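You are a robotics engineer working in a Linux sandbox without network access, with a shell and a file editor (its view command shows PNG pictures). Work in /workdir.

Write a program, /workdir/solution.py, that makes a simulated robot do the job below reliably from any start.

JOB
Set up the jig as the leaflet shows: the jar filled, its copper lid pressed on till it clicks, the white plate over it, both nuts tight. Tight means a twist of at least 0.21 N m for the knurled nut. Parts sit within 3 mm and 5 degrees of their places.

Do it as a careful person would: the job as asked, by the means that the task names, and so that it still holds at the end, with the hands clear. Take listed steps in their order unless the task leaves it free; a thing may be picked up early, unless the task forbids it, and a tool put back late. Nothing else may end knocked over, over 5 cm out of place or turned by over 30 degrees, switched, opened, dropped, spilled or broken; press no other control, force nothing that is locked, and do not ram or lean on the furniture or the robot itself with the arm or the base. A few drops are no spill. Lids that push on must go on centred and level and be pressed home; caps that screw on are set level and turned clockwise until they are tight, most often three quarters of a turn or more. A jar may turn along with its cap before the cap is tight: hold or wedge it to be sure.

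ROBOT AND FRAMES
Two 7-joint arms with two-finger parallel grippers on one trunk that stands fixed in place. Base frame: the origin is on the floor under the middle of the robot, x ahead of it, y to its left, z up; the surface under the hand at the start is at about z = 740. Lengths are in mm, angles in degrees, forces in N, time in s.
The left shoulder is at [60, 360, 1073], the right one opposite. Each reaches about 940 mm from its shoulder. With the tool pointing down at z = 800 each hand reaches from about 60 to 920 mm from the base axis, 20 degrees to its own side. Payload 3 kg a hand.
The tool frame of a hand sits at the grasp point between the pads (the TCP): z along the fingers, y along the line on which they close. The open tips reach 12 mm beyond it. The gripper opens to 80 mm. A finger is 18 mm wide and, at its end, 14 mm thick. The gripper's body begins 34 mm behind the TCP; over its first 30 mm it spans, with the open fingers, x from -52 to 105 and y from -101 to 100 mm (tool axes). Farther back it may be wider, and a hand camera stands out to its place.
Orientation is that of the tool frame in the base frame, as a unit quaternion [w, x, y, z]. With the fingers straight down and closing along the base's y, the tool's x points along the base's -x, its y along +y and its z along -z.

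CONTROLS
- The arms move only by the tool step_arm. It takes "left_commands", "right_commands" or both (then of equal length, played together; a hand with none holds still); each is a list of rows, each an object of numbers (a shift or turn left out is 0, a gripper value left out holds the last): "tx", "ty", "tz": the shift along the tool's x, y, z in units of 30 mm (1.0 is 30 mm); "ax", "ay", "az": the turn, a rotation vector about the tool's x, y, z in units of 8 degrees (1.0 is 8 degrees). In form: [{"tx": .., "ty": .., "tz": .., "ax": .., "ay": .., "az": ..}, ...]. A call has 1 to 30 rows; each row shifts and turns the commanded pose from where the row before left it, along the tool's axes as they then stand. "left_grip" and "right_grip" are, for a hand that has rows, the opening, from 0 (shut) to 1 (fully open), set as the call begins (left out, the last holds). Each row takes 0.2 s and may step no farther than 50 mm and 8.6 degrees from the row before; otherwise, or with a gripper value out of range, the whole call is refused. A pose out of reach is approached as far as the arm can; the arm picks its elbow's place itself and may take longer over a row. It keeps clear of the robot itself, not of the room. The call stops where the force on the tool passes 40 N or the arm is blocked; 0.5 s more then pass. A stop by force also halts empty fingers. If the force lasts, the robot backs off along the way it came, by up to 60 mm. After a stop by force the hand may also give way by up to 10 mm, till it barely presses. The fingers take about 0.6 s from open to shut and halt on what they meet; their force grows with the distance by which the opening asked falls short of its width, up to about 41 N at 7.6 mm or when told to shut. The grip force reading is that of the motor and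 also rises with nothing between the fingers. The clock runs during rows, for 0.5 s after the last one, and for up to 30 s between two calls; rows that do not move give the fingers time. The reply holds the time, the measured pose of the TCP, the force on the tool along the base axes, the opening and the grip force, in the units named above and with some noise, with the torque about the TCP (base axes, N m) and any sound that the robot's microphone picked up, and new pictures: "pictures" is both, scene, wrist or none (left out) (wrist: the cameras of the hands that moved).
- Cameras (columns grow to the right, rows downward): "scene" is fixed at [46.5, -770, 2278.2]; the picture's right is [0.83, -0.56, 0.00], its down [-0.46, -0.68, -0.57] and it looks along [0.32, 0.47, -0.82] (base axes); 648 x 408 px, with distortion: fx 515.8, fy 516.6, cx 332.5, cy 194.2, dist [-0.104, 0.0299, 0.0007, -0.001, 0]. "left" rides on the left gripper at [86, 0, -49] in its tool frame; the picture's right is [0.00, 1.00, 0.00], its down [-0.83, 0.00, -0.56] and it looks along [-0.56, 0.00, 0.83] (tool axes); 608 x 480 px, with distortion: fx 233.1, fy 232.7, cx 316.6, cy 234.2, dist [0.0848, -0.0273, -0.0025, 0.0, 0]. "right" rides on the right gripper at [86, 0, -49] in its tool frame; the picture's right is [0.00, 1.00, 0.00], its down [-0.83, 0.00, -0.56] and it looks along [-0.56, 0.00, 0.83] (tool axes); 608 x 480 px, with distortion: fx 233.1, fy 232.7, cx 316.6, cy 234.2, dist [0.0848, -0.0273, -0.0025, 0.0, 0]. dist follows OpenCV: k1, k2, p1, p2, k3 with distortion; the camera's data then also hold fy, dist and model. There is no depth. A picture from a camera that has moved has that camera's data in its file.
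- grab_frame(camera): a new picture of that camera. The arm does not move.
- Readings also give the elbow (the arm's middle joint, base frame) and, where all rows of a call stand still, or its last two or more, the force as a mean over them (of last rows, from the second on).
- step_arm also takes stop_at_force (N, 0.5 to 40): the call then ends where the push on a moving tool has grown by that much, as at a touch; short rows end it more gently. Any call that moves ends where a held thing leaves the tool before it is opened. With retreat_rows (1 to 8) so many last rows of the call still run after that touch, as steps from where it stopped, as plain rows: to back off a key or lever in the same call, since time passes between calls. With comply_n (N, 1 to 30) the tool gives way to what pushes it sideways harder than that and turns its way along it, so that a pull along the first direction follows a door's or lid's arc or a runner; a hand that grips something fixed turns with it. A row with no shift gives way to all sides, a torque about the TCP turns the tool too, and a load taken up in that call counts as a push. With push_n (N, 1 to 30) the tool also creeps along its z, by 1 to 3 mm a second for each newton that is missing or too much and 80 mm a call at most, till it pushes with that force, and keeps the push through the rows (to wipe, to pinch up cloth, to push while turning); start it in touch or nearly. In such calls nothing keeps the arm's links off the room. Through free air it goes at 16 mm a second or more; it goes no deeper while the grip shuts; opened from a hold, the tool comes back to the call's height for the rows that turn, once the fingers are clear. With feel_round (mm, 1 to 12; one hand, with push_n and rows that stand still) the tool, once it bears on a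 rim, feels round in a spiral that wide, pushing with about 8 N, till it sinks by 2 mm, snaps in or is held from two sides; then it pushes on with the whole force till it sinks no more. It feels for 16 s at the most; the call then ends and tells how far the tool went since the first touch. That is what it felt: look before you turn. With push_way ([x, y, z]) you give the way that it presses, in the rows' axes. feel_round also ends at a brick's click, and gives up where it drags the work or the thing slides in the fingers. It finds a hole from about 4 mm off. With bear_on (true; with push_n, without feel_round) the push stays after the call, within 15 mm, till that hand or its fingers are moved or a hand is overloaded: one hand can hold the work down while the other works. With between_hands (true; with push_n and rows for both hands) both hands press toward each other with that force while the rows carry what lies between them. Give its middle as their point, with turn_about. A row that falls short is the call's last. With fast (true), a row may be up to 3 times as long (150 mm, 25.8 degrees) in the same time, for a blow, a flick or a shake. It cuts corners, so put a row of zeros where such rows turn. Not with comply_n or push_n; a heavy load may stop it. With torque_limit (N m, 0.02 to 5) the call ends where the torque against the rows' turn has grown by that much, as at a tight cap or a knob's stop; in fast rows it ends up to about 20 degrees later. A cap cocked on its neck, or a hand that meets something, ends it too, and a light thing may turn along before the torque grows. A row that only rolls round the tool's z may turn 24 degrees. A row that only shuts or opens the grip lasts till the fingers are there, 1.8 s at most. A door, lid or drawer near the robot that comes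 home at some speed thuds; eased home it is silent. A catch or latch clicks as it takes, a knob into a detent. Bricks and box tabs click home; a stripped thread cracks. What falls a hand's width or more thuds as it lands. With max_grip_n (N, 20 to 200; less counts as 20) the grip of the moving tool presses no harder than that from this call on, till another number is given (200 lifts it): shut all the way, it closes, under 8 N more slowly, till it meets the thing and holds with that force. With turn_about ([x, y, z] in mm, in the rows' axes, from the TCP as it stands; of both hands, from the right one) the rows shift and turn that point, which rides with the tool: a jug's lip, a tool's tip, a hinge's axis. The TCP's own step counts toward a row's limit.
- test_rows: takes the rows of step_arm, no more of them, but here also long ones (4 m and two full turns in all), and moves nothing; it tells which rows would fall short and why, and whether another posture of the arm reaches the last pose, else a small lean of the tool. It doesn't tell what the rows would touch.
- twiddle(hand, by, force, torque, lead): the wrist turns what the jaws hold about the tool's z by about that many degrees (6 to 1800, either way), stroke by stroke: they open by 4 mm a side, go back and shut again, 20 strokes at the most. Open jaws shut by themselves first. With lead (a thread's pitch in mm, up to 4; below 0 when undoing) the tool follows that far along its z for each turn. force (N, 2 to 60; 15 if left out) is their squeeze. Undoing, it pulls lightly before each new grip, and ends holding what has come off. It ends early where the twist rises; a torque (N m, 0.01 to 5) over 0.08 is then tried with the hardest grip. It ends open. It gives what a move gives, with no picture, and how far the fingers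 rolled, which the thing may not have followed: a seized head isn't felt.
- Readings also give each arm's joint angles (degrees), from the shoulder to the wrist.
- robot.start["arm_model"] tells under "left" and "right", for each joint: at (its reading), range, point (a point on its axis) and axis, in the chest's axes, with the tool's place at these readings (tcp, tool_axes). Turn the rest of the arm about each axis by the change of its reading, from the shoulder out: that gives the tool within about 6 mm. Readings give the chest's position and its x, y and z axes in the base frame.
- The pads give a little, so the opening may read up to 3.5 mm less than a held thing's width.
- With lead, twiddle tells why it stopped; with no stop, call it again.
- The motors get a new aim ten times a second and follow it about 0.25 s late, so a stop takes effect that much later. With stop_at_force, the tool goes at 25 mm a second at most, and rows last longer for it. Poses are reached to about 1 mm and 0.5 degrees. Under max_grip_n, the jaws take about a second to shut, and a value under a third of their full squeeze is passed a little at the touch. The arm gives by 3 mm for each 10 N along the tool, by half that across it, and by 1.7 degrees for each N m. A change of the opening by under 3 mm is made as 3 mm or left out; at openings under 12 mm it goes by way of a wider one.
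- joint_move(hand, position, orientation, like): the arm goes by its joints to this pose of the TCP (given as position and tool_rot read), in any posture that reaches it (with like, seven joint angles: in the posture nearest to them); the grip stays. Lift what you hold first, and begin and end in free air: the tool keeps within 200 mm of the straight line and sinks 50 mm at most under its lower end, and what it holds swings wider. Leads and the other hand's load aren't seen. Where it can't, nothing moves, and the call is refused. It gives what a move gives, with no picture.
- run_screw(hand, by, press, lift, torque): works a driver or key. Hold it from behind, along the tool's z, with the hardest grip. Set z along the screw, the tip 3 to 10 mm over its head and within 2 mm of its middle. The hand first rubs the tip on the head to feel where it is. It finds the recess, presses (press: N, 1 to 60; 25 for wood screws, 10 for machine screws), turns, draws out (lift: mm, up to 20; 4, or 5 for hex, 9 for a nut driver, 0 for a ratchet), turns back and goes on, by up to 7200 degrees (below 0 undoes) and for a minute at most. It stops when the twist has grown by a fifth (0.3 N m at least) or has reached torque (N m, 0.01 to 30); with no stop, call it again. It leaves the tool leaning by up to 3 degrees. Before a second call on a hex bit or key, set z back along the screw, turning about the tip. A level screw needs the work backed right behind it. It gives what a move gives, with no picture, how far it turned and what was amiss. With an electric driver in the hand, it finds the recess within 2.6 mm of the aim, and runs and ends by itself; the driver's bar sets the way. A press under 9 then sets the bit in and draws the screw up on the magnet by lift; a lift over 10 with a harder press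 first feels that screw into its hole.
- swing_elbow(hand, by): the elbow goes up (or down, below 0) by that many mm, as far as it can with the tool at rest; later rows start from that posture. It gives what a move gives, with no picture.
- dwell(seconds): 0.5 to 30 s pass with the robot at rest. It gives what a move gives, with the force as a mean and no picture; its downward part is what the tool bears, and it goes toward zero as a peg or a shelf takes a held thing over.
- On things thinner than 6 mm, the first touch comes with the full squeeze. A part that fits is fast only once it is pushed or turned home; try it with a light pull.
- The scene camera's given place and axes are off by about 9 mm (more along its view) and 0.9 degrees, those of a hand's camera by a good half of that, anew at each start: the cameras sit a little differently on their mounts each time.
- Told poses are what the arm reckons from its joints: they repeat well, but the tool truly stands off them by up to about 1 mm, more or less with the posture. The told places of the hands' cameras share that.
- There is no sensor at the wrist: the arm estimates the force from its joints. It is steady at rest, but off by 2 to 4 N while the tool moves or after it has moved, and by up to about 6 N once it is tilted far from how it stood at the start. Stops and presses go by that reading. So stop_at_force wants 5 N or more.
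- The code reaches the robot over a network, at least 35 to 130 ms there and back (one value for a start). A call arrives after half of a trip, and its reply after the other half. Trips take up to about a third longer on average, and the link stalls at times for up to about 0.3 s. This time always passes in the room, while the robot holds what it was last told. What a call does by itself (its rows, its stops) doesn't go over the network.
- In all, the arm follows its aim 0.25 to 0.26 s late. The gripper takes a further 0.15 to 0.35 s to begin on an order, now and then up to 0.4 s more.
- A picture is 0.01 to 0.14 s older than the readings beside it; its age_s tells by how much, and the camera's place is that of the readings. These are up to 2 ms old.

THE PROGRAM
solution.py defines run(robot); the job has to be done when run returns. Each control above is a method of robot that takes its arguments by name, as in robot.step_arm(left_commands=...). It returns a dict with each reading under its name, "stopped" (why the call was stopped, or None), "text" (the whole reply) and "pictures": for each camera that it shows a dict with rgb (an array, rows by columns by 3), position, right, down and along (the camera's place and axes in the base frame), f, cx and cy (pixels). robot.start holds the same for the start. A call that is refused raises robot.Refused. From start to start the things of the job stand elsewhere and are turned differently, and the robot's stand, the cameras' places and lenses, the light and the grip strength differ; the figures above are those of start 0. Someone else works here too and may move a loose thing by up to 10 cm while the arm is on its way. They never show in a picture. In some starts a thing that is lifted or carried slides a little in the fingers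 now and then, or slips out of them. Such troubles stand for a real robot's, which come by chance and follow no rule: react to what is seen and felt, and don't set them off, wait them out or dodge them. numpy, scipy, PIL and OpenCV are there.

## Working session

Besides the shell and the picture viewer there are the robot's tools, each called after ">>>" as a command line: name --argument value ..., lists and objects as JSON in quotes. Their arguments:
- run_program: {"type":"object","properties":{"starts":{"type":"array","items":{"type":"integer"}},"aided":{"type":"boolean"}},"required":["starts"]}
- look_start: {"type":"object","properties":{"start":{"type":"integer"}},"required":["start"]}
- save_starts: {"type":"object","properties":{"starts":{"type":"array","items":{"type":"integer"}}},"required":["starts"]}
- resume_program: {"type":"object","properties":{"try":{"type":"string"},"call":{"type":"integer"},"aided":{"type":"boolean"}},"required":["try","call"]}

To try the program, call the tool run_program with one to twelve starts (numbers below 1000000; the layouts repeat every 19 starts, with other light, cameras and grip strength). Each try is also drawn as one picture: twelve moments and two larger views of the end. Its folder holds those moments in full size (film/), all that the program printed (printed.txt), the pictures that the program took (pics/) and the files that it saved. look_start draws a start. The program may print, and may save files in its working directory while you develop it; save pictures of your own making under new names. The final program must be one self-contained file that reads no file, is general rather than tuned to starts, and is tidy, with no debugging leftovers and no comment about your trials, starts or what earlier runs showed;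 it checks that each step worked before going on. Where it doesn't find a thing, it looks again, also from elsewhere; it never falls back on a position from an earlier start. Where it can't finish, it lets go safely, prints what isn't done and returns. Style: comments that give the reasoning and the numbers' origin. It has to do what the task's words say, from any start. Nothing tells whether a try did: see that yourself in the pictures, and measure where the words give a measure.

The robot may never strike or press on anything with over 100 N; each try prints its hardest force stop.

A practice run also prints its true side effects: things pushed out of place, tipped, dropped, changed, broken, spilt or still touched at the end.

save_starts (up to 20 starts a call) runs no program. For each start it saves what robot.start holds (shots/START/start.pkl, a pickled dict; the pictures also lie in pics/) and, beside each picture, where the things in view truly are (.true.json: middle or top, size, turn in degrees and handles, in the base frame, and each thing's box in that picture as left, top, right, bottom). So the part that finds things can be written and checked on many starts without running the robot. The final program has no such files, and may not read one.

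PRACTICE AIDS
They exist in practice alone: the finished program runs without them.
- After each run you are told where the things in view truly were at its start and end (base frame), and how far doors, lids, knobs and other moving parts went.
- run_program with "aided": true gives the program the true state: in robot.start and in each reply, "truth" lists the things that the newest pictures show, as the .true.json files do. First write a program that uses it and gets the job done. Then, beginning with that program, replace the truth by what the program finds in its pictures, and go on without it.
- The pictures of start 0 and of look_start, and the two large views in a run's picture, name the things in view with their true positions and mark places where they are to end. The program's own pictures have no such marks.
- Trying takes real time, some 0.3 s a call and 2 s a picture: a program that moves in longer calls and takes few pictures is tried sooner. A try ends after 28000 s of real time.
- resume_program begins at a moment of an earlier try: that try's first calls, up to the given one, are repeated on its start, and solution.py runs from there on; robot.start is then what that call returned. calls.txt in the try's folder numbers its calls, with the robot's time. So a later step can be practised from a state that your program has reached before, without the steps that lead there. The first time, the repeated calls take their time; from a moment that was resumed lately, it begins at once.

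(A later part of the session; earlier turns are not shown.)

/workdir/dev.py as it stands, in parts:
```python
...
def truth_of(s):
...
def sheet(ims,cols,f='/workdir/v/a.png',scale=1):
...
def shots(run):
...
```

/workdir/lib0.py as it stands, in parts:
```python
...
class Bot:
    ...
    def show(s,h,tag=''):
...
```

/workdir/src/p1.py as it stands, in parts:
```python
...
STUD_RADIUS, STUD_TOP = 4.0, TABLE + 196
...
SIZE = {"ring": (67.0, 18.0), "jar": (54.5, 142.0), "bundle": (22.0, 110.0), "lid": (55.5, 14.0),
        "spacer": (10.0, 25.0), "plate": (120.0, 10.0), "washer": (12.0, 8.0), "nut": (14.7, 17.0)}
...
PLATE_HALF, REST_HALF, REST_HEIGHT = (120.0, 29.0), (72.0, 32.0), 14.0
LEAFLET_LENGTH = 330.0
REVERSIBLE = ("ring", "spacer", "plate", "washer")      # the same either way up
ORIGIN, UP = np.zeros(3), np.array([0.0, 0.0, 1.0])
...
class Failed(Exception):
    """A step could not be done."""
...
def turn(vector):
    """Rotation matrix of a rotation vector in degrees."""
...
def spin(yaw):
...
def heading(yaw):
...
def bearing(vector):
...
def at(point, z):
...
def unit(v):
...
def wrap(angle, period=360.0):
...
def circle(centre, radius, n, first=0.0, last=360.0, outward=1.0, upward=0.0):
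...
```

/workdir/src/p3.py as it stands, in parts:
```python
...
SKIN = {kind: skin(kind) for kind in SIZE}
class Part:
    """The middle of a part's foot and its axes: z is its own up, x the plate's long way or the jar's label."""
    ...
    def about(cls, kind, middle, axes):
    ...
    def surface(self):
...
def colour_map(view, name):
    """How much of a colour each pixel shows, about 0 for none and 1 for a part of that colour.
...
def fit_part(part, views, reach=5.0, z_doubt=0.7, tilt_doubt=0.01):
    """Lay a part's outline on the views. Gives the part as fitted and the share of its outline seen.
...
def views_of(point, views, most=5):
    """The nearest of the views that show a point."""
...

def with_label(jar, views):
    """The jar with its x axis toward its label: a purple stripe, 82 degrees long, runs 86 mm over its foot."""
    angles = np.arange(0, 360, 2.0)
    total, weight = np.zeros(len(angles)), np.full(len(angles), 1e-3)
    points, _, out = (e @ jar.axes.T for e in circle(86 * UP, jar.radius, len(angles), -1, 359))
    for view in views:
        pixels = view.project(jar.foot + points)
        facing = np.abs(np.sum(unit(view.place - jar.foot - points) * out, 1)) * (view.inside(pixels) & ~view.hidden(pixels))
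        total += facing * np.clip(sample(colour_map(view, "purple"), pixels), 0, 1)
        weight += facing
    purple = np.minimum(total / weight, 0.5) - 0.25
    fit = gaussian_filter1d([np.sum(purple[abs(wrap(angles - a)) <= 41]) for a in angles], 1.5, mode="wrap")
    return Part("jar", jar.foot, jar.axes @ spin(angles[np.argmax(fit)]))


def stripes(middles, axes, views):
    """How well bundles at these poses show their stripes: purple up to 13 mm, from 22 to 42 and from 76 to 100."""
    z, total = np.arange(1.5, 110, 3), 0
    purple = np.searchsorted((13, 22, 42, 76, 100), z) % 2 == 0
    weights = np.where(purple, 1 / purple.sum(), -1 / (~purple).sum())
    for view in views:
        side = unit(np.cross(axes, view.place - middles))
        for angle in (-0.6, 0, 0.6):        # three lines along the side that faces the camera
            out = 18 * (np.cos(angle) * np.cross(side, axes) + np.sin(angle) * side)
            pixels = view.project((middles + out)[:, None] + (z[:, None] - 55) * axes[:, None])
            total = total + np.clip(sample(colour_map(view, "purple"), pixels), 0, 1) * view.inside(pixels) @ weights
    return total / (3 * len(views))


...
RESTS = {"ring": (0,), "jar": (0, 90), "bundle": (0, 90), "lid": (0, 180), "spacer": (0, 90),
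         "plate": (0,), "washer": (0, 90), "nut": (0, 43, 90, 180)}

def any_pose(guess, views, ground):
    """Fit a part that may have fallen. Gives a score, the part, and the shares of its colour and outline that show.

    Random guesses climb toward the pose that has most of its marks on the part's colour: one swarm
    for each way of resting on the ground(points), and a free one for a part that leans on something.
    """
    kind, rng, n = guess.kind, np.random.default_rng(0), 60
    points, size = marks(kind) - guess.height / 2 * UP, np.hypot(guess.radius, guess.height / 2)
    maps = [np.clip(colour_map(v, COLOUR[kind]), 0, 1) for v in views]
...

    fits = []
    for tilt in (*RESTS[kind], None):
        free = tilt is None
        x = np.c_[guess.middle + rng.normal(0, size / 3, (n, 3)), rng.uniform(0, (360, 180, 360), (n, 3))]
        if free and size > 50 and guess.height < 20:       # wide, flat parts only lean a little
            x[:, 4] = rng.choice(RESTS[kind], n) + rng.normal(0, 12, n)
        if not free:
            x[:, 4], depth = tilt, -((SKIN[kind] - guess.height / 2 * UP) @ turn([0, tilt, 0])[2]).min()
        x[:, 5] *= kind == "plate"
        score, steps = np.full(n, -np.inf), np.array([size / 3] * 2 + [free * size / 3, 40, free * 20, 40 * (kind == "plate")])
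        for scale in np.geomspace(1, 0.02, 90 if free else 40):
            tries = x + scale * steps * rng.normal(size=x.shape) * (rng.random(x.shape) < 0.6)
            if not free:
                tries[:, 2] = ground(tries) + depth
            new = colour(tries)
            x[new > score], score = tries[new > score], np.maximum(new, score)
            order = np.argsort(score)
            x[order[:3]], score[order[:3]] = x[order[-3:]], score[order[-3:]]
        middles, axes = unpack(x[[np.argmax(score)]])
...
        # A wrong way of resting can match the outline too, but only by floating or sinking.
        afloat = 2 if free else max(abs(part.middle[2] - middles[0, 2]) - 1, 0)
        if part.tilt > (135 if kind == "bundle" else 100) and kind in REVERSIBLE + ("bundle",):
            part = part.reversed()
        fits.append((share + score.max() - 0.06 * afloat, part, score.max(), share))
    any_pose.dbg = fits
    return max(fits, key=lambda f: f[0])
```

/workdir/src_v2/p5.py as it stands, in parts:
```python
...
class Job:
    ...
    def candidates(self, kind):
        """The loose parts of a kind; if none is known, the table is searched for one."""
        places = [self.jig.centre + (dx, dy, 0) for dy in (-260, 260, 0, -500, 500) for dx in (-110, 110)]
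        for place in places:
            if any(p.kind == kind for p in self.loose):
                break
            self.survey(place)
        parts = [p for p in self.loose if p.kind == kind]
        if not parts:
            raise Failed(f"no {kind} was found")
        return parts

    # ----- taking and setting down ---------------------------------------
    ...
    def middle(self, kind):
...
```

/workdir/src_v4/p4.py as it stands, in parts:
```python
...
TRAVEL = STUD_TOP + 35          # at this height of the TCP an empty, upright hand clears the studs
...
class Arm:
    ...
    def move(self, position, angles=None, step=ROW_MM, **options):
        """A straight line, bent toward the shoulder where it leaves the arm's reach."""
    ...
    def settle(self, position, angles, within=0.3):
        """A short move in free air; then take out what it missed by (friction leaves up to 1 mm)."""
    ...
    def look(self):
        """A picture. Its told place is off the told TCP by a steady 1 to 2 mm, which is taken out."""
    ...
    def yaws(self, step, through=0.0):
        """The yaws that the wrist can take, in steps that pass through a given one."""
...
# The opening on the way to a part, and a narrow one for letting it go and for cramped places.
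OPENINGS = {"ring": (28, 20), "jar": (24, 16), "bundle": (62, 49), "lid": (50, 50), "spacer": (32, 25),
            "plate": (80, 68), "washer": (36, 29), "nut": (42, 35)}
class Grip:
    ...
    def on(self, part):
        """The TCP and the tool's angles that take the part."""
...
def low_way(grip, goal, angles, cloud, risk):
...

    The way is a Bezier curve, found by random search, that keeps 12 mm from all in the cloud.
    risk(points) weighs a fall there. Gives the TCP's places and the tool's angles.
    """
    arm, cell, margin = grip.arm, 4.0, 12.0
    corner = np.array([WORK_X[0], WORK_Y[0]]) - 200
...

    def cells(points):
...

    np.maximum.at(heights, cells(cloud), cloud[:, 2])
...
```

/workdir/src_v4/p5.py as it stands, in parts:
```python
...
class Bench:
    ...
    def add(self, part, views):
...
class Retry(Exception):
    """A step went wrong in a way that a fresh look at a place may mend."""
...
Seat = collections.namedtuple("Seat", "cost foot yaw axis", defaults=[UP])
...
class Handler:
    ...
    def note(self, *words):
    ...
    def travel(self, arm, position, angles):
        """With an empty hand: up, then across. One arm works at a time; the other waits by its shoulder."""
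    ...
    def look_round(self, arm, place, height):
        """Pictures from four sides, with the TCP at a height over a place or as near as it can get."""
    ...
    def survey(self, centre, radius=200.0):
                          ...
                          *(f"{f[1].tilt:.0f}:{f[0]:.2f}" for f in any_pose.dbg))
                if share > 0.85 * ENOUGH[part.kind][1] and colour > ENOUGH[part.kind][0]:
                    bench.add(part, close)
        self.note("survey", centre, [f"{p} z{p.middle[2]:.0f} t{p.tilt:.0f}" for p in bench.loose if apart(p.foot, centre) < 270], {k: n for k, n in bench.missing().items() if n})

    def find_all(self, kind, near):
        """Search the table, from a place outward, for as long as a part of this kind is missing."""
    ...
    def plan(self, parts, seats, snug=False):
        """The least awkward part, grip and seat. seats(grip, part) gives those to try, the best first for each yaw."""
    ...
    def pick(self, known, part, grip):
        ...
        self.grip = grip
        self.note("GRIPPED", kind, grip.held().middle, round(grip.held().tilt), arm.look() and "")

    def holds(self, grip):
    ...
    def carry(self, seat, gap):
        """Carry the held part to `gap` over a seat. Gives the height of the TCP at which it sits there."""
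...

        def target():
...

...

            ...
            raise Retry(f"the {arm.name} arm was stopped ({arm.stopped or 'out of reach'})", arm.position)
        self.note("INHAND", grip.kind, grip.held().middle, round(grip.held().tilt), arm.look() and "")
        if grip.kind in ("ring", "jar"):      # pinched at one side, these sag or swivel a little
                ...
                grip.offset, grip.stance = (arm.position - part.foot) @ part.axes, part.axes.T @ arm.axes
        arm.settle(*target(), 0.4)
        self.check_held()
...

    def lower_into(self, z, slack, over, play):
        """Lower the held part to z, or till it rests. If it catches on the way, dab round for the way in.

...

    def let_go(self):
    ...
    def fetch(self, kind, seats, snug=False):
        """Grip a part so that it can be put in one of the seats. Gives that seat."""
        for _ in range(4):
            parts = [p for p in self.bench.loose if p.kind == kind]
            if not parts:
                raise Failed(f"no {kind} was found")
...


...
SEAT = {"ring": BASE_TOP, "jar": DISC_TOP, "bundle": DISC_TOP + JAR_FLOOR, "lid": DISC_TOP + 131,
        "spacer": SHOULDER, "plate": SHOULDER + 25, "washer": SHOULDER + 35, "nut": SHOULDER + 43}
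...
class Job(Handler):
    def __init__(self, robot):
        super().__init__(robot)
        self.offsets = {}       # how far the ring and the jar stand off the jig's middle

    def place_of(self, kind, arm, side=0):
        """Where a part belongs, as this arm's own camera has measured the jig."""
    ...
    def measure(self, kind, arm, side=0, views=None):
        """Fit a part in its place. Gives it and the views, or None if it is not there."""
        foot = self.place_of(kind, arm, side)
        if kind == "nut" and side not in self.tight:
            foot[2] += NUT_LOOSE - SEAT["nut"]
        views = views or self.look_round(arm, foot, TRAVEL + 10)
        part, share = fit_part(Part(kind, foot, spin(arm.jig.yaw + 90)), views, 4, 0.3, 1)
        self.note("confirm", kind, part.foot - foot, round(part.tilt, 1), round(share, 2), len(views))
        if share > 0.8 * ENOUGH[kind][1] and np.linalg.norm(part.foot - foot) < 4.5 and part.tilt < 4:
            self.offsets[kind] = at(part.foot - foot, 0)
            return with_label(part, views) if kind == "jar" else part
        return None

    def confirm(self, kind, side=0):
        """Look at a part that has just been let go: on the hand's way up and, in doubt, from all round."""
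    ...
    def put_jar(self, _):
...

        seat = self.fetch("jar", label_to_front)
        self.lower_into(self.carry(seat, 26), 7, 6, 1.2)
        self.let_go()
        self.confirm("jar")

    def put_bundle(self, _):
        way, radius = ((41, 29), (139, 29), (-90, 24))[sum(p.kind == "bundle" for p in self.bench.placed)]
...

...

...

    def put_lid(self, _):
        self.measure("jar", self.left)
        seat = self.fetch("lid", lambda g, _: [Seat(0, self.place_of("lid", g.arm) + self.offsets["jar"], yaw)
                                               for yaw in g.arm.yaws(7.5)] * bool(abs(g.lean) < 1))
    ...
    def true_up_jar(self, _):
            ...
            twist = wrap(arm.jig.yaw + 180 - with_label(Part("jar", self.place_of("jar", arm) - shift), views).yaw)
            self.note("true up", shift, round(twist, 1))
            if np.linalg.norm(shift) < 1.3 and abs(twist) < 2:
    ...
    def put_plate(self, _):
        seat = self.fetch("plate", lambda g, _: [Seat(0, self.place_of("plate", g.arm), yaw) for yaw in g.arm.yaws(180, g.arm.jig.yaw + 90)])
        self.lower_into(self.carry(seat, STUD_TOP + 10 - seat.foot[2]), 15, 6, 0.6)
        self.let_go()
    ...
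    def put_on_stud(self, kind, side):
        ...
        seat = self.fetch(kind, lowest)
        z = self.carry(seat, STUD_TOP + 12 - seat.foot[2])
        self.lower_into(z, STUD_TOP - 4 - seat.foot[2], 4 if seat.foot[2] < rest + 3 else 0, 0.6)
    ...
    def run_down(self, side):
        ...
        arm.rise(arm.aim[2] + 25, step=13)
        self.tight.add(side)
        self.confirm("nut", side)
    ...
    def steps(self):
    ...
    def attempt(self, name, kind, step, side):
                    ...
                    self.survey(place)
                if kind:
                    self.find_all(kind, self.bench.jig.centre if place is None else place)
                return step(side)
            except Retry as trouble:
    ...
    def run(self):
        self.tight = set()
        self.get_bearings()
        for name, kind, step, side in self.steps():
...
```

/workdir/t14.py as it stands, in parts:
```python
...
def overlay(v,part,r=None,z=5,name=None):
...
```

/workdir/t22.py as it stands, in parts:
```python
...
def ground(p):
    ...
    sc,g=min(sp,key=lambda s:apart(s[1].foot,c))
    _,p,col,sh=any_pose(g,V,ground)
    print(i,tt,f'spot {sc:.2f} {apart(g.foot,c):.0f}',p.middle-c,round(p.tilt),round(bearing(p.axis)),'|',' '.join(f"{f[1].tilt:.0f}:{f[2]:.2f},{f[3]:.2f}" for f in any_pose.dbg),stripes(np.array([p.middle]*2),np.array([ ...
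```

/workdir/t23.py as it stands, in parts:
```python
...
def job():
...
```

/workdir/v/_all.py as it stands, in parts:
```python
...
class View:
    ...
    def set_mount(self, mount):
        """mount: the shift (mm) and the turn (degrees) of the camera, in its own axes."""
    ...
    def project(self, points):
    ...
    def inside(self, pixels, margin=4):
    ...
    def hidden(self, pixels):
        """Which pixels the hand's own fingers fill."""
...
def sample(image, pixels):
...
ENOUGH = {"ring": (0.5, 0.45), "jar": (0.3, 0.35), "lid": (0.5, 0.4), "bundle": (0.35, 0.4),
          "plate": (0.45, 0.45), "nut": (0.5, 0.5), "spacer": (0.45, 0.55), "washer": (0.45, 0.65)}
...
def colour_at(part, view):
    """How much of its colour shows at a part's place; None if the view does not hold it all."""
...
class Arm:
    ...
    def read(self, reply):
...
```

View /workdir/v/a.png

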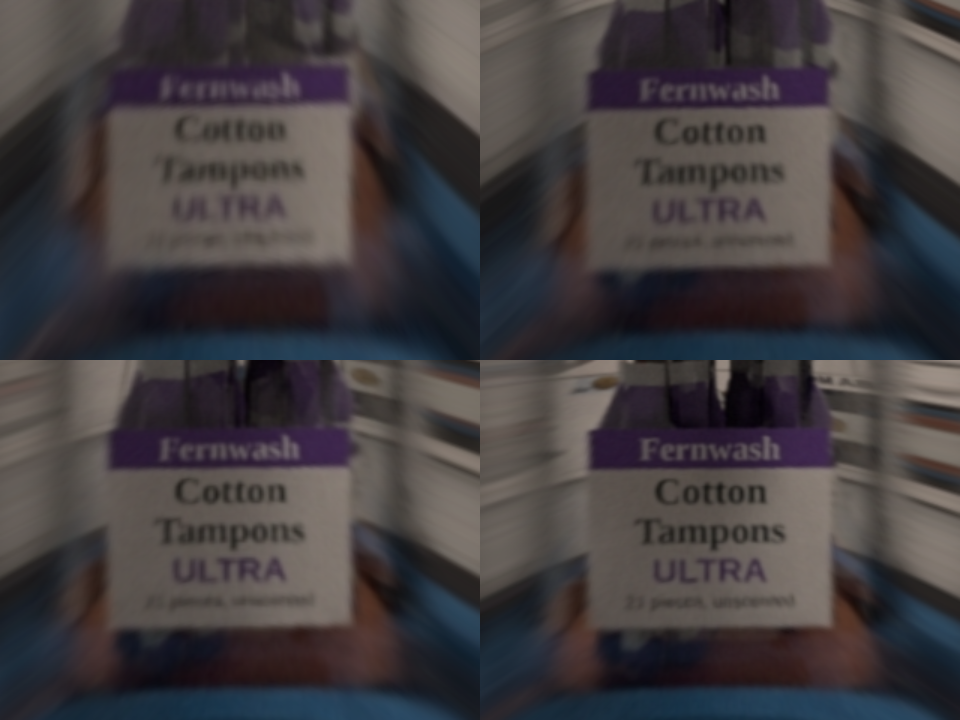

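```bash
cd /workdir && python - <<'E'
p='src/p3.py'; s=open(p).read()
a=s.index('def with_label'); b=s.index('def stripes')
s=s[:a]+'''def with_label(jar, views):
    """The empty jar with its x axis toward its label, found by the purple stripe from 85 to 97 mm over its foot."""
    angles = np.arange(0, 360, 1.0)
    total, weight = np.zeros(len(angles)), np.full(len(angles), 1e-3)
    for view, z in itertools.product(views, ZZ):
        points, _, out = (e @ jar.axes.T for e in circle(z * UP, jar.radius, len(angles), -0.5, 359.5))
        pixels = view.project(jar.foot + points)
        facing = np.abs(np.sum(unit(view.place - jar.foot - points) * out, 1)) * (view.inside(pixels) & ~view.hidden(pixels))
        total += facing * np.clip(sample(colour_map(view, "purple"), pixels), 0, 1)
        weight += facing
    purple = np.minimum(total / weight, 0.5) - 0.25
    fit = gaussian_filter1d([np.sum(purple[abs(wrap(angles - a)) <= LABEL_ARC / 2]) for a in angles], 3, mode="wrap")
    return Part("jar", jar.foot, jar.axes @ spin(angles[np.argmax(fit)]))


def label_skew(jar, view):
    """How far the label of the filled jar is off its x axis, or None if it does not show.

    The bundles are purple too, so this goes by the two edges of the label's white part, seen from the front.
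    """
    angles = np.arange(-70, 70.1, 0.5)
    wall = jar.foot + np.array([jar.radius * heading(jar.yaw + a) for a in angles]) + np.arange(40, 80, 2)[:, None, None] * UP
    slope = gaussian_filter1d(sample(colour_map(view, "bright"), view.project(wall)).mean(0), 2, order=1)
    edges = slope[:-int(2 * LABEL_ARC)] - slope[int(2 * LABEL_ARC):]
    return angles[np.argmax(edges)] + LABEL_ARC / 2 if edges.max() > 0.025 else None


'''+s[b:]
s=s.replace('''        part, share = fit_part(Part.about(kind, middles[0], axes[0]), views, np.clip(size / 8, 3, 7), *((6, 12) if free else (1, 3 if tilt % 180 else 0.01)))
''','''        reach = 7 if size > 50 and abs(axes[0, 2, 2]) > 0.9 else 3      # a longer one would take one stripe for the next
        part, share = fit_part(Part.about(kind, middles[0], axes[0]), views, reach, *((6, 12) if free else (1, 3 if tilt % 180 else 0.01)))
''')
s=s.replace('''    any_pose.dbg = fits
    return max(fits, key=lambda f: f[0])''','''    any_pose.dbg = fits
    score, part, colour, share = max(fits, key=lambda f: f[0])
    return score, at_rest(part, ground), colour, share''')
s=s.replace('''def any_pose(guess''','''def under_middle(kind, tilt):
    """How far a part's lowest point lies under its middle."""
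    return -((SKIN[kind] - SIZE[kind][1] / 2 * UP) @ turn([0, tilt, 0])[2]).min()


def at_rest(part, ground):
    """The part laid flat on the ground(points), if it was measured to be within 4 mm of that."""
    tilt = min(RESTS[part.kind], key=lambda t: abs(t - part.tilt))
    rested = Part.about(part.kind, at(part.middle, ground(part.middle[None])[0] + under_middle(part.kind, tilt)),
                        turn(unit(np.cross(UP, part.axis)) * (tilt - part.tilt)) @ part.axes)
    return rested if np.abs(rested.surface() - part.surface())[:, 2].max() < 4 else part


def any_pose(guess''')
s=s.replace('''            x[:, 4], depth = tilt, -((SKIN[kind] - guess.height / 2 * UP) @ turn([0, tilt, 0])[2]).min()''','''            x[:, 4], depth = tilt, under_middle(kind, tilt)''')
open(p,'w').write(s)
p='src/p1.py'; s=open(p).read()
s=s.replace("LEAFLET_LENGTH = 330.0","LEAFLET_LENGTH, LABEL_ARC = 330.0, 81.5")
open(p,'w').write(s)
E
cat > t25.py <<'E'
from dev import *
import dev,re
res=collections.defaultdict(list)
for run in sorted(glob.glob('runs/023_*'))+sorted(glob.glob('runs/022_*')):
    S=shots(run[5:]); ns=sorted(S)[:18]; L=open(run+'/log.txt').read()
    T=[t for n in ns for t in S[n].s['truth'] if t[0].endswith('jar')][0]
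    jar=Part('jar',at(T[1],740))
    for h in('left','right'):
        m=[S[n].s['mount'] for n in sorted(S) if S[n].s['hand']==h][8]
        for n in ns:
            if S[n].s['hand']==h: S[n].set_mount(np.array(m))
    V=views_of(jar.middle,[S[n] for n in ns],8)
    for zz in ((86,),(91,),(87,95),(87,91,95)):
        dev.ZZ=zz; res[zz].append(wrap(with_label(jar,V).yaw-270-T[2]))
    del S
for k,v in res.items(): print(k,np.array(v))
E
python t25.py; python t22.py | cut -c1-130; sed -i 's/p,col,sh=any_pose/_,p,col,sh=any_pose/' t10.py; python t10.py | cut -c1-170
```

```text
(86,) [ 1.  0.  0.  0.  1. -2.  0.  1.  0. -1.  0.  0. -1.  0.  0.  1.]
(91,) [ 1.  0.  1.  0.  1. -1.  0.  1.  0. -1.  0.  0.  0.  0.  0.  1.]
(87, 95) [ 1.  0.  0.  0.  1. -1.  1.  1.  0.  0.  0.  0.  0.  0.  0.  1.]
(87, 91, 95) [ 1.  0.  0.  0.  1. -1.  1.  1.  0. -1.  0.  0.  0.  0.  0.  1.]
0 100.0 spot 0.26 20 [-0.55  0.13 -0.58] 99 -135 | 0:0.57,0.10 90:0.89,0.36 99:1.08,0.47 [ 0.73 -0.03] 1.3
1 0.0 spot 0.67 0 [1.5  2.53 0.  ] 0 -77 | 0:0.69,0.32 91:0.55,0.16 6:0.73,0.38 [0.02 0.06] 1.3
2 90.0 spot 0.56 26 [-0.72 -1.11 -0.14] 90 51 | 0:0.57,0.21 90:1.05,0.51 89:1.13,0.53 [0.71 0.07] 1.1
3 90.0 spot 0.34 18 [ 0.28 -0.93 -0.14] 90 4 | 0:0.56,0.54 90:0.91,0.47 77:0.81,0.40 [ 0.71 -0.03] 1.2
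4 90.0 spot 0.52 11 [-0.38 -0.04  0.86] 90 154 | 0:0.60,0.67 89:0.96,0.43 56:0.75,0.16 [0.68 0.05] 1.2
5 90 spot 0.43 7 [-0.08 -0.51 -0.14] 90 -28 | 0:0.44,0.11 90:0.97,0.50 90:0.99,0.51 [0.66 0.01] 1.3
6 90 spot 0.40 6 [ 0.22 -0.21  0.86] 90 -149 | 0:0.43,0.11 90:0.93,0.48 83:0.71,0.32 [0.65 0.01] 1.2
7 0 spot 0.56 0 [-0.06 -0.92  0.  ] 0 36 | 0:0.58,0.66 90:0.32,0.12 9:0.60,0.50 [0.   0.16] 1.2
8 0 spot 0.57 2 [-0.34  0.09  0.  ] 0 -56 | 0:0.56,0.47 90:0.41,0.07 1:0.62,0.55 [0.17 0.2 ] 1.2
9 90 spot 0.40 6 [-0.39  0.39 -0.14] 90 12 | 0:0.44,0.11 90:0.93,0.51 90:0.99,0.52 [0.63 0.01] 1.3
10 90 spot 0.41 4 [-0.68  0.66 -0.14] 90 12 | 0:0.44,0.12 91:0.94,0.51 89:1.02,0.53 [ 0.64 -0.01] 1.3
11 90 spot 0.41 4 [-0.6   0.29 -0.14] 90 12 | 0:0.46,0.16 90:0.96,0.43 89:1.02,0.50 [0.67 0.01] 1.2
12 180 spot 0.52 3 [-0.33 -0.34  0.  ] 0 -137 | 0:0.66,0.38 90:0.42,0.09 1:0.67,0.48 [-0.12  0.57] 1.2
13 180 spot 0.60 4 [-0.58 -0.42  3.59] 1 24 | 0:0.70,0.46 89:0.47,0.10 1:0.72,0.57 [-0.21  0.32] 1.3
14 0 spot 0.49 2 [ 0.24 -0.38  0.  ] 0 38 | 0:0.53,0.49 89:0.36,0.07 1:0.57,0.61 [0.15 0.25] 1.2
15 0 spot 0.44 0 [0.16 0.64 0.  ] 0 -26 | 0:0.49,0.53 90:0.34,0.10 1:0.52,0.58 [0.12 0.24] 1.2
0 nut 151.0 BAD [-0.16 -0.13 -5.5 ] 180 | 0:0.81,0.53 42:0.86,0.50 91:0.91,0.43 180:0.84,0.57 105:0.92,0.40 0.8
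1 plate 13.0 BAD [-145.93  273.5   135.8 ] 29 | 0:0.82,0.03 29:1.00,0.00 0.4
2 nut 180.0 ok [-0.18 -1.21  0.5 ] 180 | 0:0.80,0.78 42:0.88,0.50 91:0.87,0.27 180:0.87,1.00 25:0.91,0.86 0.8
3 washer 0.0 ok [ 0.04 -1.44  0.  ] 0 | 0:0.97,0.96 90:0.96,0.31 3:0.97,0.99 0.4
4 lid 0.0 ok [1.29 0.75 0.  ] 0 | 0:1.00,0.96 180:1.00,0.42 180:1.00,0.96 0.4
5 jar 90.0 BAD [ 0.5   6.56 -0.55] 90 | 0:0.43,0.09 90:0.86,0.17 84:0.97,0.13 0.4
6 washer 0.0 ok [-0.17  0.59  0.  ] 0 | 0:0.97,1.00 90:0.96,0.38 1:0.98,1.00 0.3
7 plate 3.0 BAD [ 0.17  1.2  -9.  ] 0 | 0:0.48,0.63 42:0.71,0.00 0.4
8 nut 0.0 ok [-0.68 -0.24  0.5 ] 0 | 0:0.84,0.95 42:0.90,0.56 91:0.92,0.43 180:0.85,0.91 79:0.92,0.43 0.8
9 lid 23.0 BAD [-8.18  3.82  4.97] 150 | 0:0.86,0.35 180:0.88,0.23 150:1.00,0.50 0.4
10 jar 90.0 BAD [-0.31 -3.05 -0.55] 90 | 0:0.40,0.09 88:0.86,0.24 92:0.88,0.23 0.5
11 nut 180.0 ok [0.24 0.38 0.5 ] 180 | 0:0.77,0.73 43:0.86,0.43 91:0.84,0.28 180:0.82,1.00 26:0.88,0.83 0.8
12 ring 0.0 ok [-0.13  0.93  0.  ] 0 | 0:0.96,0.96 0:0.96,0.96 0.4
13 washer 0.0 ok [0.07 0.9  0.  ] 0 | 0:0.99,1.00 90:0.94,0.41 1:1.00,1.00 0.3
14 nut 43.0 ok [-1.1   0.24 -0.59] 43 | 0:0.69,0.53 44:0.81,0.94 91:0.83,0.55 180:0.70,0.48 47:0.86,0.90 0.8
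15 spacer 90.0 BAD [3.66 0.03 2.5 ] 0 | 0:0.95,0.46 90:1.00,0.21 5:0.96,0.56 0.4
16 lid 180.0 ok [-0.31  0.94  0.  ] 180 | 0:0.82,0.53 180:0.92,0.90 179:0.93,0.91 0.4
17 nut 0.0 ok [-0.21  0.97  0.5 ] 0 | 0:0.88,1.00 42:0.93,0.68 90:0.94,0.35 180:0.86,0.82 39:0.95,0.69 0.8
18 ring 2.0 ok [-0.13  0.93 -0.75] 2 | 0:0.78,0.46 2:0.94,0.89 0.4
19 spacer 90.0 ok [-0.16  0.26 -0.29] 90 | 0:0.98,0.56 91:1.00,1.00 2:0.98,0.60 0.4
20 plate 0.0 ok [-0.86  0.23  0.  ] 0 | 0:0.60,0.95 25:1.00,0.00 0.4
21 washer 90.0 ok [ 2.    1.41 -0.26] 90 | 0:0.71,0.45 91:0.94,0.95 90:0.94,0.90 0.4
22 bundle 100.0 ok [-0.56  0.13 -0.58] 99 | 0:0.57,0.10 90:0.89,0.35 99:1.08,0.47 1.2
23 spacer 90.0 BAD [ 2.78  1.86 -0.29] 90 | 0:0.94,0.31 91:0.93,0.60 24:0.99,0.61 0.4
24 nut 0.0 BAD [2.69 1.73 0.5 ] 0 | 0:0.87,0.91 42:0.93,0.38 91:0.91,0.32 180:0.90,0.83 20:0.94,0.89 0.8
25 lid 172.0 BAD [ 2.44 -0.84 -7.  ] 0 | 0:0.94,0.72 180:0.95,0.42 175:0.95,0.79 0.4
26 jar 0.0 ok [-0.88  0.02  0.  ] 0 | 0:0.88,0.73 89:0.82,0.07 50:0.92,0.07 0.6
27 nut 43.0 BAD [ 1.97  2.36 -2.93] 52 | 0:0.76,0.63 44:0.85,0.85 90:0.90,0.33 180:0.79,0.55 52:0.92,0.97 0.8
28 ring 3.0 BAD [1.97 2.   2.  ] 0 | 0:0.97,0.58 2:0.98,0.61 0.4
29 washer 0.0 ok [-0.17  0.01  0.  ] 0 | 0:1.00,1.00 90:0.99,0.38 2:1.00,1.00 0.3
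30 ring 0.0 ok [-0.89 -0.78  0.  ] 0 | 0:0.96,0.55 9:0.96,0.63 0.4
31 spacer 90.0 ok [ 0.15  0.23 -0.29] 90 | 0:0.91,0.39 90:0.99,1.00 8:0.93,0.51 0.4
32 plate 2.0 BAD [-0.8   0.28 -9.  ] 0 | 0:0.42,0.67 43:0.78,0.00 0.3
33 nut 0.0 ok [-0.46 -0.3   0.5 ] 0 | 0:0.88,0.93 41:0.91,0.81 90:0.93,0.34 180:0.86,0.86 58:0.93,0.58 0.7
34 jar 90.0 BAD [-2.08 -3.2   0.45] 90 | 0:0.47,0.15 90:0.77,0.30 75:0.94,0.14 0.4
35 bundle 0.0 ok [-1.02  0.41  0.  ] 0 | 0:0.69,0.32 91:0.55,0.14 1:0.73,0.57 1.2
36 jar 90.0 ok [ 1.16  0.15 -0.55] 90 | 0:0.51,0.13 91:0.92,0.43 81:0.99,0.10 0.4
37 ring 9.0 ok [ 0.78 -1.02  1.39] 6 | 0:0.89,0.56 6:0.91,0.73 0.4
38 bundle 90.0 ok [-0.72 -1.11 -0.14] 90 | 0:0.57,0.19 90:1.05,0.51 87:0.90,0.49 1.3
39 nut 180.0 ok [-0.31 -1.18  0.5 ] 180 | 0:0.79,0.76 43:0.83,0.51 90:0.86,0.38 180:0.84,0.95 60:0.87,0.46 0.7
40 nut 180.0 ok [-0.2  -1.27  0.5 ] 180 | 0:0.81,0.77 42:0.86,0.51 90:0.89,0.32 180:0.87,0.95 87:0.90,0.34 0.7
41 spacer 90.0 BAD [ 2.99  2.81 -0.29] 90 | 0:1.00,0.03 90:1.00,0.23 97:1.00,0.24 0.4
42 washer 0.0 ok [-0.38 -1.19  0.  ] 0 | 0:0.95,0.70 90:1.00,0.45 90:1.00,0.36 0.4
43 nut 180.0 ok [0.59 0.28 0.5 ] 180 | 0:0.76,0.60 42:0.86,0.36 90:0.80,0.30 180:0.76,0.81 41:0.87,0.48 0.6
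44 spacer 0.0 BAD [-1.95  9.46 -2.29] 90 | 0:1.00,0.14 90:1.00,0.16 90:1.00,0.23 0.3
45 lid 0.0 ok [1.17 0.03 0.  ] 0 | 0:0.99,0.62 180:1.00,0.29 178:1.00,0.58 0.4
46 nut 180.0 ok [-0.69  0.05  0.5 ] 180 | 0:0.87,0.77 42:0.92,0.56 90:0.92,0.28 180:0.90,0.86 119:0.98,0.36 0.8
47 jar 0.0 ok [-0.41 -0.37  0.  ] 0 | 0:0.86,0.76 90:0.81,0.06 11:0.86,0.20 0.5
48 ring 17.0 ok [-0.86 -0.45  0.05] 16 | 0:0.88,0.36 16:0.99,0.78 0.4
49 bundle 90.0 ok [ 1.1  -0.53  1.85] 88 | 0:0.56,0.54 90:0.91,0.47 88:0.98,0.53 1.2
50 washer 0.0 ok [-0.24 -0.43  0.  ] 0 | 0:0.97,1.00 90:0.95,0.36 2:0.98,1.00 0.3
51 plate 15.0 BAD [ -0.66  -0.14 -11.  ] 0 | 0:0.44,0.54 46:0.87,0.00 0.4
52 bundle 90.0 ok [-0.38 -0.05  0.86] 90 | 0:0.60,0.67 89:0.96,0.44 100:1.05,0.34 1.2
53 lid 0.0 ok [0.18 0.57 0.  ] 0 | 0:1.00,0.96 180:1.00,0.26 180:1.00,0.96 0.4
54 spacer 90.0 BAD [-0.49  5.27  2.5 ] 0 | 0:1.00,0.25 90:1.00,0.14 94:1.00,0.16 0.4
55 jar 90.0 BAD [-20.77  15.34  -0.55] 90 | 0:0.28,0.19 90:0.82,0.31 87:0.86,0.22 0.4
56 ring 6.0 ok [0.37 0.5  0.84] 6 | 0:0.81,0.39 6:0.84,0.67 0.4
57 washer 0.0 ok [-0.32  0.4   0.  ] 0 | 0:0.99,1.00 90:0.97,0.37 1:0.99,1.00 0.3
58 nut 180.0 ok [ 0.1  -0.17  0.5 ] 180 | 0:0.70,0.67 42:0.79,0.47 90:0.83,0.31 180:0.75,0.80 75:0.84,0.28 0.8
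59 nut 180.0 ok [-0.22 -0.57  0.5 ] 180 | 0:0.71,0.68 44:0.79,0.42 90:0.84,0.28 180:0.77,0.80 84:0.85,0.30 0.8
```

```bash
cd /workdir && sed -i 's/itertools.product(views, ZZ)/itertools.product(views, (87, 95))/' src/p3.py && cat > t26.py <<'E'
from dev import *
import re,t14
res=collections.defaultdict(list); ims=[]
for run in sorted(glob.glob('runs/023_*'))+sorted(glob.glob('runs/022_*')):
    L=[l for l in open(run+'/log.txt') if 'INHAND' in l]
    if not L: continue
    S=shots(run[5:])
    for l in L[:20]:
        m=re.match(r'(\d+) INHAND (\w+) \[(.*?)\] (\d+) +true off \[(.*?)\]',l)
        if not m or int(m[4])>3: continue
        v=S[int(m[1])];k=m[2];mid=np.array(m[3].split(),float);off=np.array(m[5].split(),float)
        held=Part.about(k,mid,spin(90))
        o=[]
        for fake in (0,7):
            h=Part(k,held.foot+fake*UP,held.axes)
            p,sh=max((fit_part(Part(k,h.foot-s*UP,h.axes),[v],3,3,3 if k in('ring','jar') else .01) for s in (0,4,8,12)),key=lambda f:f[1])
            o+=[p.foot[2]-held.foot[2]-off[2],sh]
        res[k].append(o+[off[2]])
        if k=='nut' and len(ims)<8: ims.append(t14.overlay(v,held,z=3))
for k,v in res.items(): v=np.array(v); print(k,len(v),'mean',v.mean(0),'sd',v.std(0),'worst',abs(v).max(0)[[0,2,4]],v.min(0)[[1,3]])
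sheet(ims,4)
E
python t26.py
```

```text
ring 4 mean [ 0.42  0.83  0.39  0.83 -1.02] sd [0.53 0.02 0.56 0.03 0.91] worst [1.26 1.24 2.6 ] [0.79 0.78]
jar 4 mean [ 1.29  0.53  0.95  0.55 -1.5 ] sd [0.69 0.07 0.92 0.05 0.35] worst [2.47 2.45 2.  ] [0.43 0.51]
bundle 19 mean [-1.93  0.45  2.45  0.52  1.77] sd [9.04 0.14 9.55 0.14 7.93] worst [37.69 35.08 34.1 ] [0.19 0.19]
lid 2 mean [ 1.05  0.78  1.03  0.78 -0.4 ] sd [0.08 0.03 0.08 0.03 0.1 ] worst [1.13 1.11 0.5 ] [0.75 0.75]
spacer 4 mean [ 0.05  0.97  1.68  0.93 -3.4 ] sd [0.78 0.03 2.88 0.1  4.47] worst [ 1.17  6.47 11.1 ] [0.93 0.76]
plate 2 mean [-0.08  0.64 -0.07  0.63 -3.  ] sd [0.03 0.06 0.01 0.06 2.5 ] worst [0.1  0.09 5.5 ] [0.57 0.57]
washer 4 mean [-1.3   0.96 -1.52  0.96 -0.32] sd [0.74 0.04 0.84 0.04 0.47] worst [2.08 2.46 1.  ] [0.9 0.9]
nut 4 mean [-0.71  0.66 -0.73  0.65  0.45] sd [1.34 0.13 1.71 0.12 0.53] worst [2.92 3.44 1.  ] [0.45 0.44]
```

View /workdir/v/a.png

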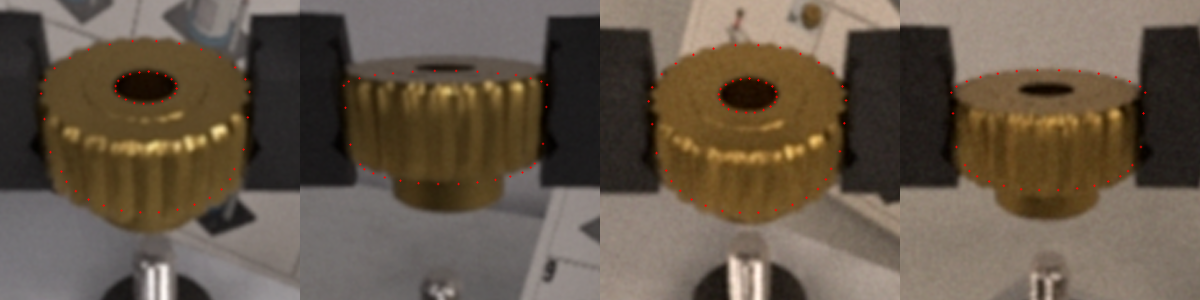

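```bash
cd /workdir && python - <<'E'
p='src/p5.py'; s=open(p).read()
def rep(a,b,n=1):
    global s
    assert s.count(a)>=1,a
    s=s.replace(a,b) if n==0 else s.replace(a,b,n)
def between(a,b,new):
    global s
    i=s.index(a); j=s.index(b,i); s=s[:i]+new+s[j:]

# survey: no duplicates
rep('''                if share > 0.85 * ENOUGH[part.kind][1] and colour > ENOUGH[part.kind][0]:
                    bench.add(part, close)''','''                known = any(np.linalg.norm(p.middle - part.middle) < part.radius for p in bench.loose + bench.placed if p.kind == part.kind)
                if share > 0.75 * ENOUGH[part.kind][1] and colour > ENOUGH[part.kind][0] and not known:
                    bench.add(part, close)''')
# in-hand look
between('''        self.note("INHAND"''','''        arm.settle(*target(), 0.4)''','''        if grip.kind != "bundle":
            self.look_at_load()
''')
rep('''    def lower_into(self''','''    def look_at_load(self):
        """The part may have slid down in the fingers. The ring and the jar, pinched at one side, also sag or swivel."""
        grip, arm = self.grip, self.grip.arm
        held, view, pinched = grip.held(), arm.look(), grip.kind in ("ring", "jar")
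        part, share = max((fit_part(Part(held.kind, held.foot - slide * UP, held.axes), [view], 3, 3, 3 if pinched else 0.01)
                           for slide in (0, 4, 8, 12)), key=lambda f: f[1])
        self.note("INHAND", grip.kind, held.middle, "seen", (part.foot - held.foot) @ spin(arm.angles[0]), round(part.tilt, 1), round(share, 2))
        if share > ENOUGH[grip.kind][1] and (pinched or part.foot[2] < held.foot[2] - 3):
            part = part if pinched else Part(held.kind, at(held.foot, part.foot[2]), held.axes)
            grip.offset, grip.stance = (arm.position - part.foot) @ part.axes, part.axes.T @ arm.axes

    def lower_into(self''')
rep('''        self.note("GRIPPED", kind, grip.held().middle, round(grip.held().tilt), arm.look() and "")
''','')
rep('''            parts = [p for p in self.bench.loose if p.kind == kind]
            if not parts:''','''            self.find_all(kind, self.bench.jig.centre if self.working is None else self.working.position)
            parts = [p for p in self.bench.loose if p.kind == kind]
            if not parts:''')
rep('''                if kind:
                    self.find_all(kind, self.bench.jig.centre if place is None else place)
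''','')
rep('''        self.offsets = {}       # how far the ring and the jar stand off the jig's middle
''','''        self.offsets = {}       # how far each kind of part was last seen to stand off its place
        self.run_down_nuts = set()
''')
rep("self.tight.add(side)","self.run_down_nuts.add(side)"); rep("side not in self.tight","side not in self.run_down_nuts"); rep("        self.tight = set()\n","")
rep("fit_part(Part(kind, foot, spin(arm.jig.yaw + 90)), views, 4, 0.3, 1)","fit_part(Part(kind, foot, spin(arm.jig.yaw + 90)), views, 4, 0.7, 0.01)")
rep("np.linalg.norm(part.foot - foot) < 4.5 and part.tilt < 4:","np.linalg.norm(part.foot - foot) < 4.5:")
rep('''            return with_label(part, views) if kind == "jar" else part
''','''            return part
''')
between('''    def put_bundle(self''','''    def put_lid(self''','''    def look_into_jar(self):
        """Measure the jar, and the bundles in it: each one that goes in can shift the others."""
        arm, placed = self.working, self.bench.placed
        views = self.look_round(arm, arm.jig.centre, TRAVEL + 10)
        jar = self.measure("jar", arm, views=views)
        for i, part in enumerate(placed):
            if part.kind == "bundle":
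                fitted, share = fit_part(part, views, 7, 0.3)
                self.note("confirm", "bundle", fitted.foot, round(share, 2), colour_at(fitted, views[0]))
                placed[i] = fitted if share > 0.75 * ENOUGH["bundle"][1] else None
            elif part.kind == "jar" and jar:
                placed[i] = jar
        if None in placed:
            placed[:] = filter(None, placed)
            raise Retry("a bundle does not stand in the jar", arm.jig.centre)

    def places_in_jar(self):
        """Places for the next bundle, from the jar's middle, with the least gap that each leaves to those after it."""
        middle = at(self.working.jig.centre, 0) + self.offsets["jar"]
        inside = [at(p.foot, 0) - middle for p in self.bench.placed if p.kind == "bundle"]
        # Beside the studs the hand gets lowest with the bundles at about 30, 150 and 270 degrees.
        ways = np.arange(0, 360, 3) if inside else (33, 36, 144, 147)
        spots = np.array([r * heading(self.bench.jig.yaw + way) for r in (26, 28) for way in ways])
        gaps = np.min([np.linalg.norm(spots - p, axis=1) - BUNDLE_WIDTH for p in inside] + [np.full(len(spots), 5.0)], 0)
        if len(inside) == 1:
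            gaps = np.minimum(gaps, np.max(np.minimum(np.linalg.norm(spots - spots[:, None], axis=-1) - BUNDLE_WIDTH, gaps), 1))
        wanted = (gaps > gaps.max() - 1.5) & (np.linalg.norm(spots, axis=1) > 27 * (len(inside) < 2))
        return list(zip(spots[wanted], gaps[wanted]))

    def put_bundle(self, _):
        places = self.places_in_jar()

        def lowest(grip, _):
            """The hand stops at the jar's rim, so the bundle has to be let go a little over the floor."""
            middle = self.place_of("bundle", grip.arm) + self.offsets["jar"]
            return [Seat(fall - 2 * gap, middle + spot + fall * UP, yaw) for spot, gap in places
                    for skew in (0, 10, -10) for yaw in grip.arm.yaws(180, round(bearing(spot)) + skew)
                    for fall in (8, 11, 14, 18, 24, 32, 40)] * bool(abs(grip.lean) < 33)

        seat = self.fetch("bundle", lowest, snug=True)
        self.lower_into(self.carry(seat, SEAT["jar"] + SIZE["jar"][1] + 14 - seat.foot[2]), 14, 3, 1.5)
        self.let_go()
        self.bench.placed.append(Part("bundle", at(seat.foot, SEAT["bundle"])))
        self.look_into_jar()

''')
rep('''        self.measure("jar", self.left)
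''','')
rep('''        self.lower_into(self.carry(seat, 26), 7, 6, 1.2)
        self.let_go()
        self.confirm("jar")''','''        self.lower_into(self.carry(seat, 28), 7, 6, 1.2)
        self.let_go()
        self.confirm("jar")
        self.look_into_jar()''')
between('''        for _ in range(4):
            views = self.look_round(arm, arm.jig.centre, TRAVEL + 10)''','''            self.note("true up"''','''        front = at(arm.jig.centre + 115 * arm.jig.front, 920)
        for _ in range(4):
            lid = self.measure("lid", arm)
            if not lid:
                raise Failed("the lid does not sit on the jar")
            shift = -self.offsets["lid"]
            self.travel(arm, front, (arm.jig.yaw, 0, 0))
            arm.move(front)
            twist = -(label_skew(Part("jar", self.place_of("jar", arm) - shift, spin(arm.jig.yaw + 180)), arm.look()) or 0)
''')
rep("self.carry(seat, STUD_TOP + 10 - seat.foot[2])","self.carry(seat, STUD_TOP + 14 - seat.foot[2])")
rep("self.carry(seat, STUD_TOP + 12 - seat.foot[2])","self.carry(seat, STUD_TOP + 14 - seat.foot[2])")
open(p,'w').write(s)
p='src/p1.py'; s=open(p).read()
rep("RING_WALL, JAR_FLOOR, NUT_COLLAR, HOLE_RADIUS = 11.2, 4.0, (8.0, 7.0), 4.6","RING_WALL, JAR_FLOOR, BUNDLE_WIDTH, NUT_COLLAR, HOLE_RADIUS = 11.2, 4.0, 43.0, (8.0, 7.0), 4.6")
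open(p,'w').write(s)
p='src/p4.py'; s=open(p).read()
rep('"bundle": (62, 49)','"bundle": (62, 47)'); rep("4.0, 12.0","4.0, 13.0"); rep("keeps 12 mm","keeps 13 mm")
open(p,'w').write(s)
E
cat > t11.py <<'E'
from dev import *
import t23,dev
class Done(Exception): pass
for s in map(int,sys.argv[1:]):
    J=t23.job(); B=J.bench; J.working=J.left; J.offsets=dict(ring=np.zeros(3),jar=np.zeros(3))
    for t in truth_of(s):
        k=t['name'].split()[-1]
        if k in SIZE: B.loose.append(Part(k,at(t['centre'],t['foot_top_z'][0]),spin(t['yaw']+(270 if k=='jar' else 0))))
        if k=='plate': B.rest=B.loose[-1]
    out=[]
    def fetch(kind,seats,snug=False):
        t0=time.time()
        c,found,g,seat=J.plan([p for p in B.loose if p.kind==kind],seats,snug); t1=time.time()
        if not found: out.append(f'{kind} NONE {[str(p) for p in B.loose if p.kind==kind]}'); B.loose.remove([p for p in B.loose if p.kind==kind][0]); raise Done
        B.loose.remove(found[0]); a=g.arm; a.aim,a.angles=g.on(found[1])
        d=seat.foot-(740,50,0)
        if kind=='bundle' or c>12: out.append(f"{kind} c{c:.0f} {a.name[0]} l{g.lean:.0f} f{seat.foot[2]-SEAT[kind]:.0f}"+(f" w{bearing(d):.0f} r{np.hypot(*d[:2]):.0f} t{t1-t0:.0f}")*(kind=='bundle'))
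        B.placed.append(Part(kind,at(seat.foot,SEAT[kind]),spin(90))); raise Done
    J.fetch=fetch
    for n,k,st,side in J.steps():
        try:
            if k: st(side)
        except Done: pass
    print(s,*out,sep=' | ',flush=True)
E
(python t11.py 0 1 2 3 4 5 6 7 8 > v/o1.txt &  python t11.py 9 10 11 12 13 14 15 16 17 18 > v/o2.txt; wait); cat v/o1.txt v/o2.txt
```

```text
0 | bundle c15 l l-18 f8 w36 r28 t2 | bundle c19 l l0 f14 w-84 r28 t3 | bundle c22 l l-10 f14 w156 r26 t1
1 | bundle c15 l l-18 f8 w36 r28 t2 | bundle c19 l l0 f14 w-84 r28 t3 | bundle c36 l l28 f32 w156 r28 t1
2 | bundle c15 l l-18 f8 w36 r28 t2 | bundle c19 l l0 f14 w-84 r28 t4 | bundle c22 l l-10 f14 w156 r26 t2
3 | bundle c15 l l-18 f8 w36 r28 t2 | bundle c19 l l0 f14 w-84 r28 t4 | bundle c22 l l-10 f14 w156 r26 t2
4 | bundle c16 l l-18 f8 w36 r28 t2 | bundle c20 l l0 f14 w-84 r28 t3 | bundle c22 l l-10 f14 w156 r26 t2
5 | bundle c15 l l-18 f8 w36 r28 t2 | bundle c19 l l0 f14 w-84 r28 t3 | bundle c22 l l-10 f14 w156 r26 t1 | nut c12 r l-40 f8
6 | bundle c13 l l-18 f8 w36 r28 t2 | bundle c19 l l0 f14 w-84 r28 t3 | bundle c22 l l-10 f14 w156 r26 t1
7 | bundle c15 l l-18 f8 w36 r28 t1 | bundle c19 l l0 f14 w-84 r28 t3 | bundle c22 l l-10 f14 w156 r26 t1
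8 | bundle c13 l l-18 f8 w36 r28 t2 | bundle c19 l l0 f14 w-84 r28 t4 | bundle c22 l l-10 f14 w156 r26 t2
9 | bundle c15 l l-18 f8 w36 r28 t2 | bundle c19 l l0 f14 w-84 r28 t3 | bundle c22 l l-10 f14 w156 r26 t2
10 | bundle c13 l l18 f8 w33 r28 t2 | bundle c19 l l-10 f11 w147 r28 t4 | bundle c19 l l0 f14 w-90 r28 t2
11 | bundle c16 l l-18 f8 w36 r28 t2 | bundle c19 l l0 f14 w-84 r28 t3 | bundle c22 l l-10 f14 w156 r26 t1
12 | bundle c15 l l-18 f8 w36 r28 t2 | bundle c19 l l0 f14 w-84 r28 t4 | bundle c22 l l-10 f14 w156 r26 t2
13 | bundle c16 l l-18 f8 w36 r28 t2 | bundle c19 l l0 f14 w-84 r28 t4 | bundle c22 l l-10 f14 w156 r26 t2
14 | bundle c16 l l-18 f8 w36 r28 t2 | bundle c19 l l0 f14 w-84 r28 t3 | bundle c22 l l-10 f14 w156 r26 t1
15 | bundle c15 l l-18 f8 w36 r28 t2 | bundle c19 l l0 f14 w-84 r28 t4 | bundle c22 l l-10 f14 w156 r26 t2
16 | bundle c14 l l-18 f8 w36 r28 t2 | bundle c19 l l0 f14 w-84 r28 t4 | bundle c22 l l-10 f14 w156 r26 t2
17 | bundle c15 l l-18 f8 w36 r28 t2 | bundle c19 l l0 f14 w-84 r28 t3 | bundle c22 l l-10 f14 w156 r26 t1
18 | bundle c15 l l-18 f8 w36 r28 t2 | bundle c19 l l0 f14 w-84 r28 t3 | bundle c22 l l-10 f14 w156 r26 t2
```

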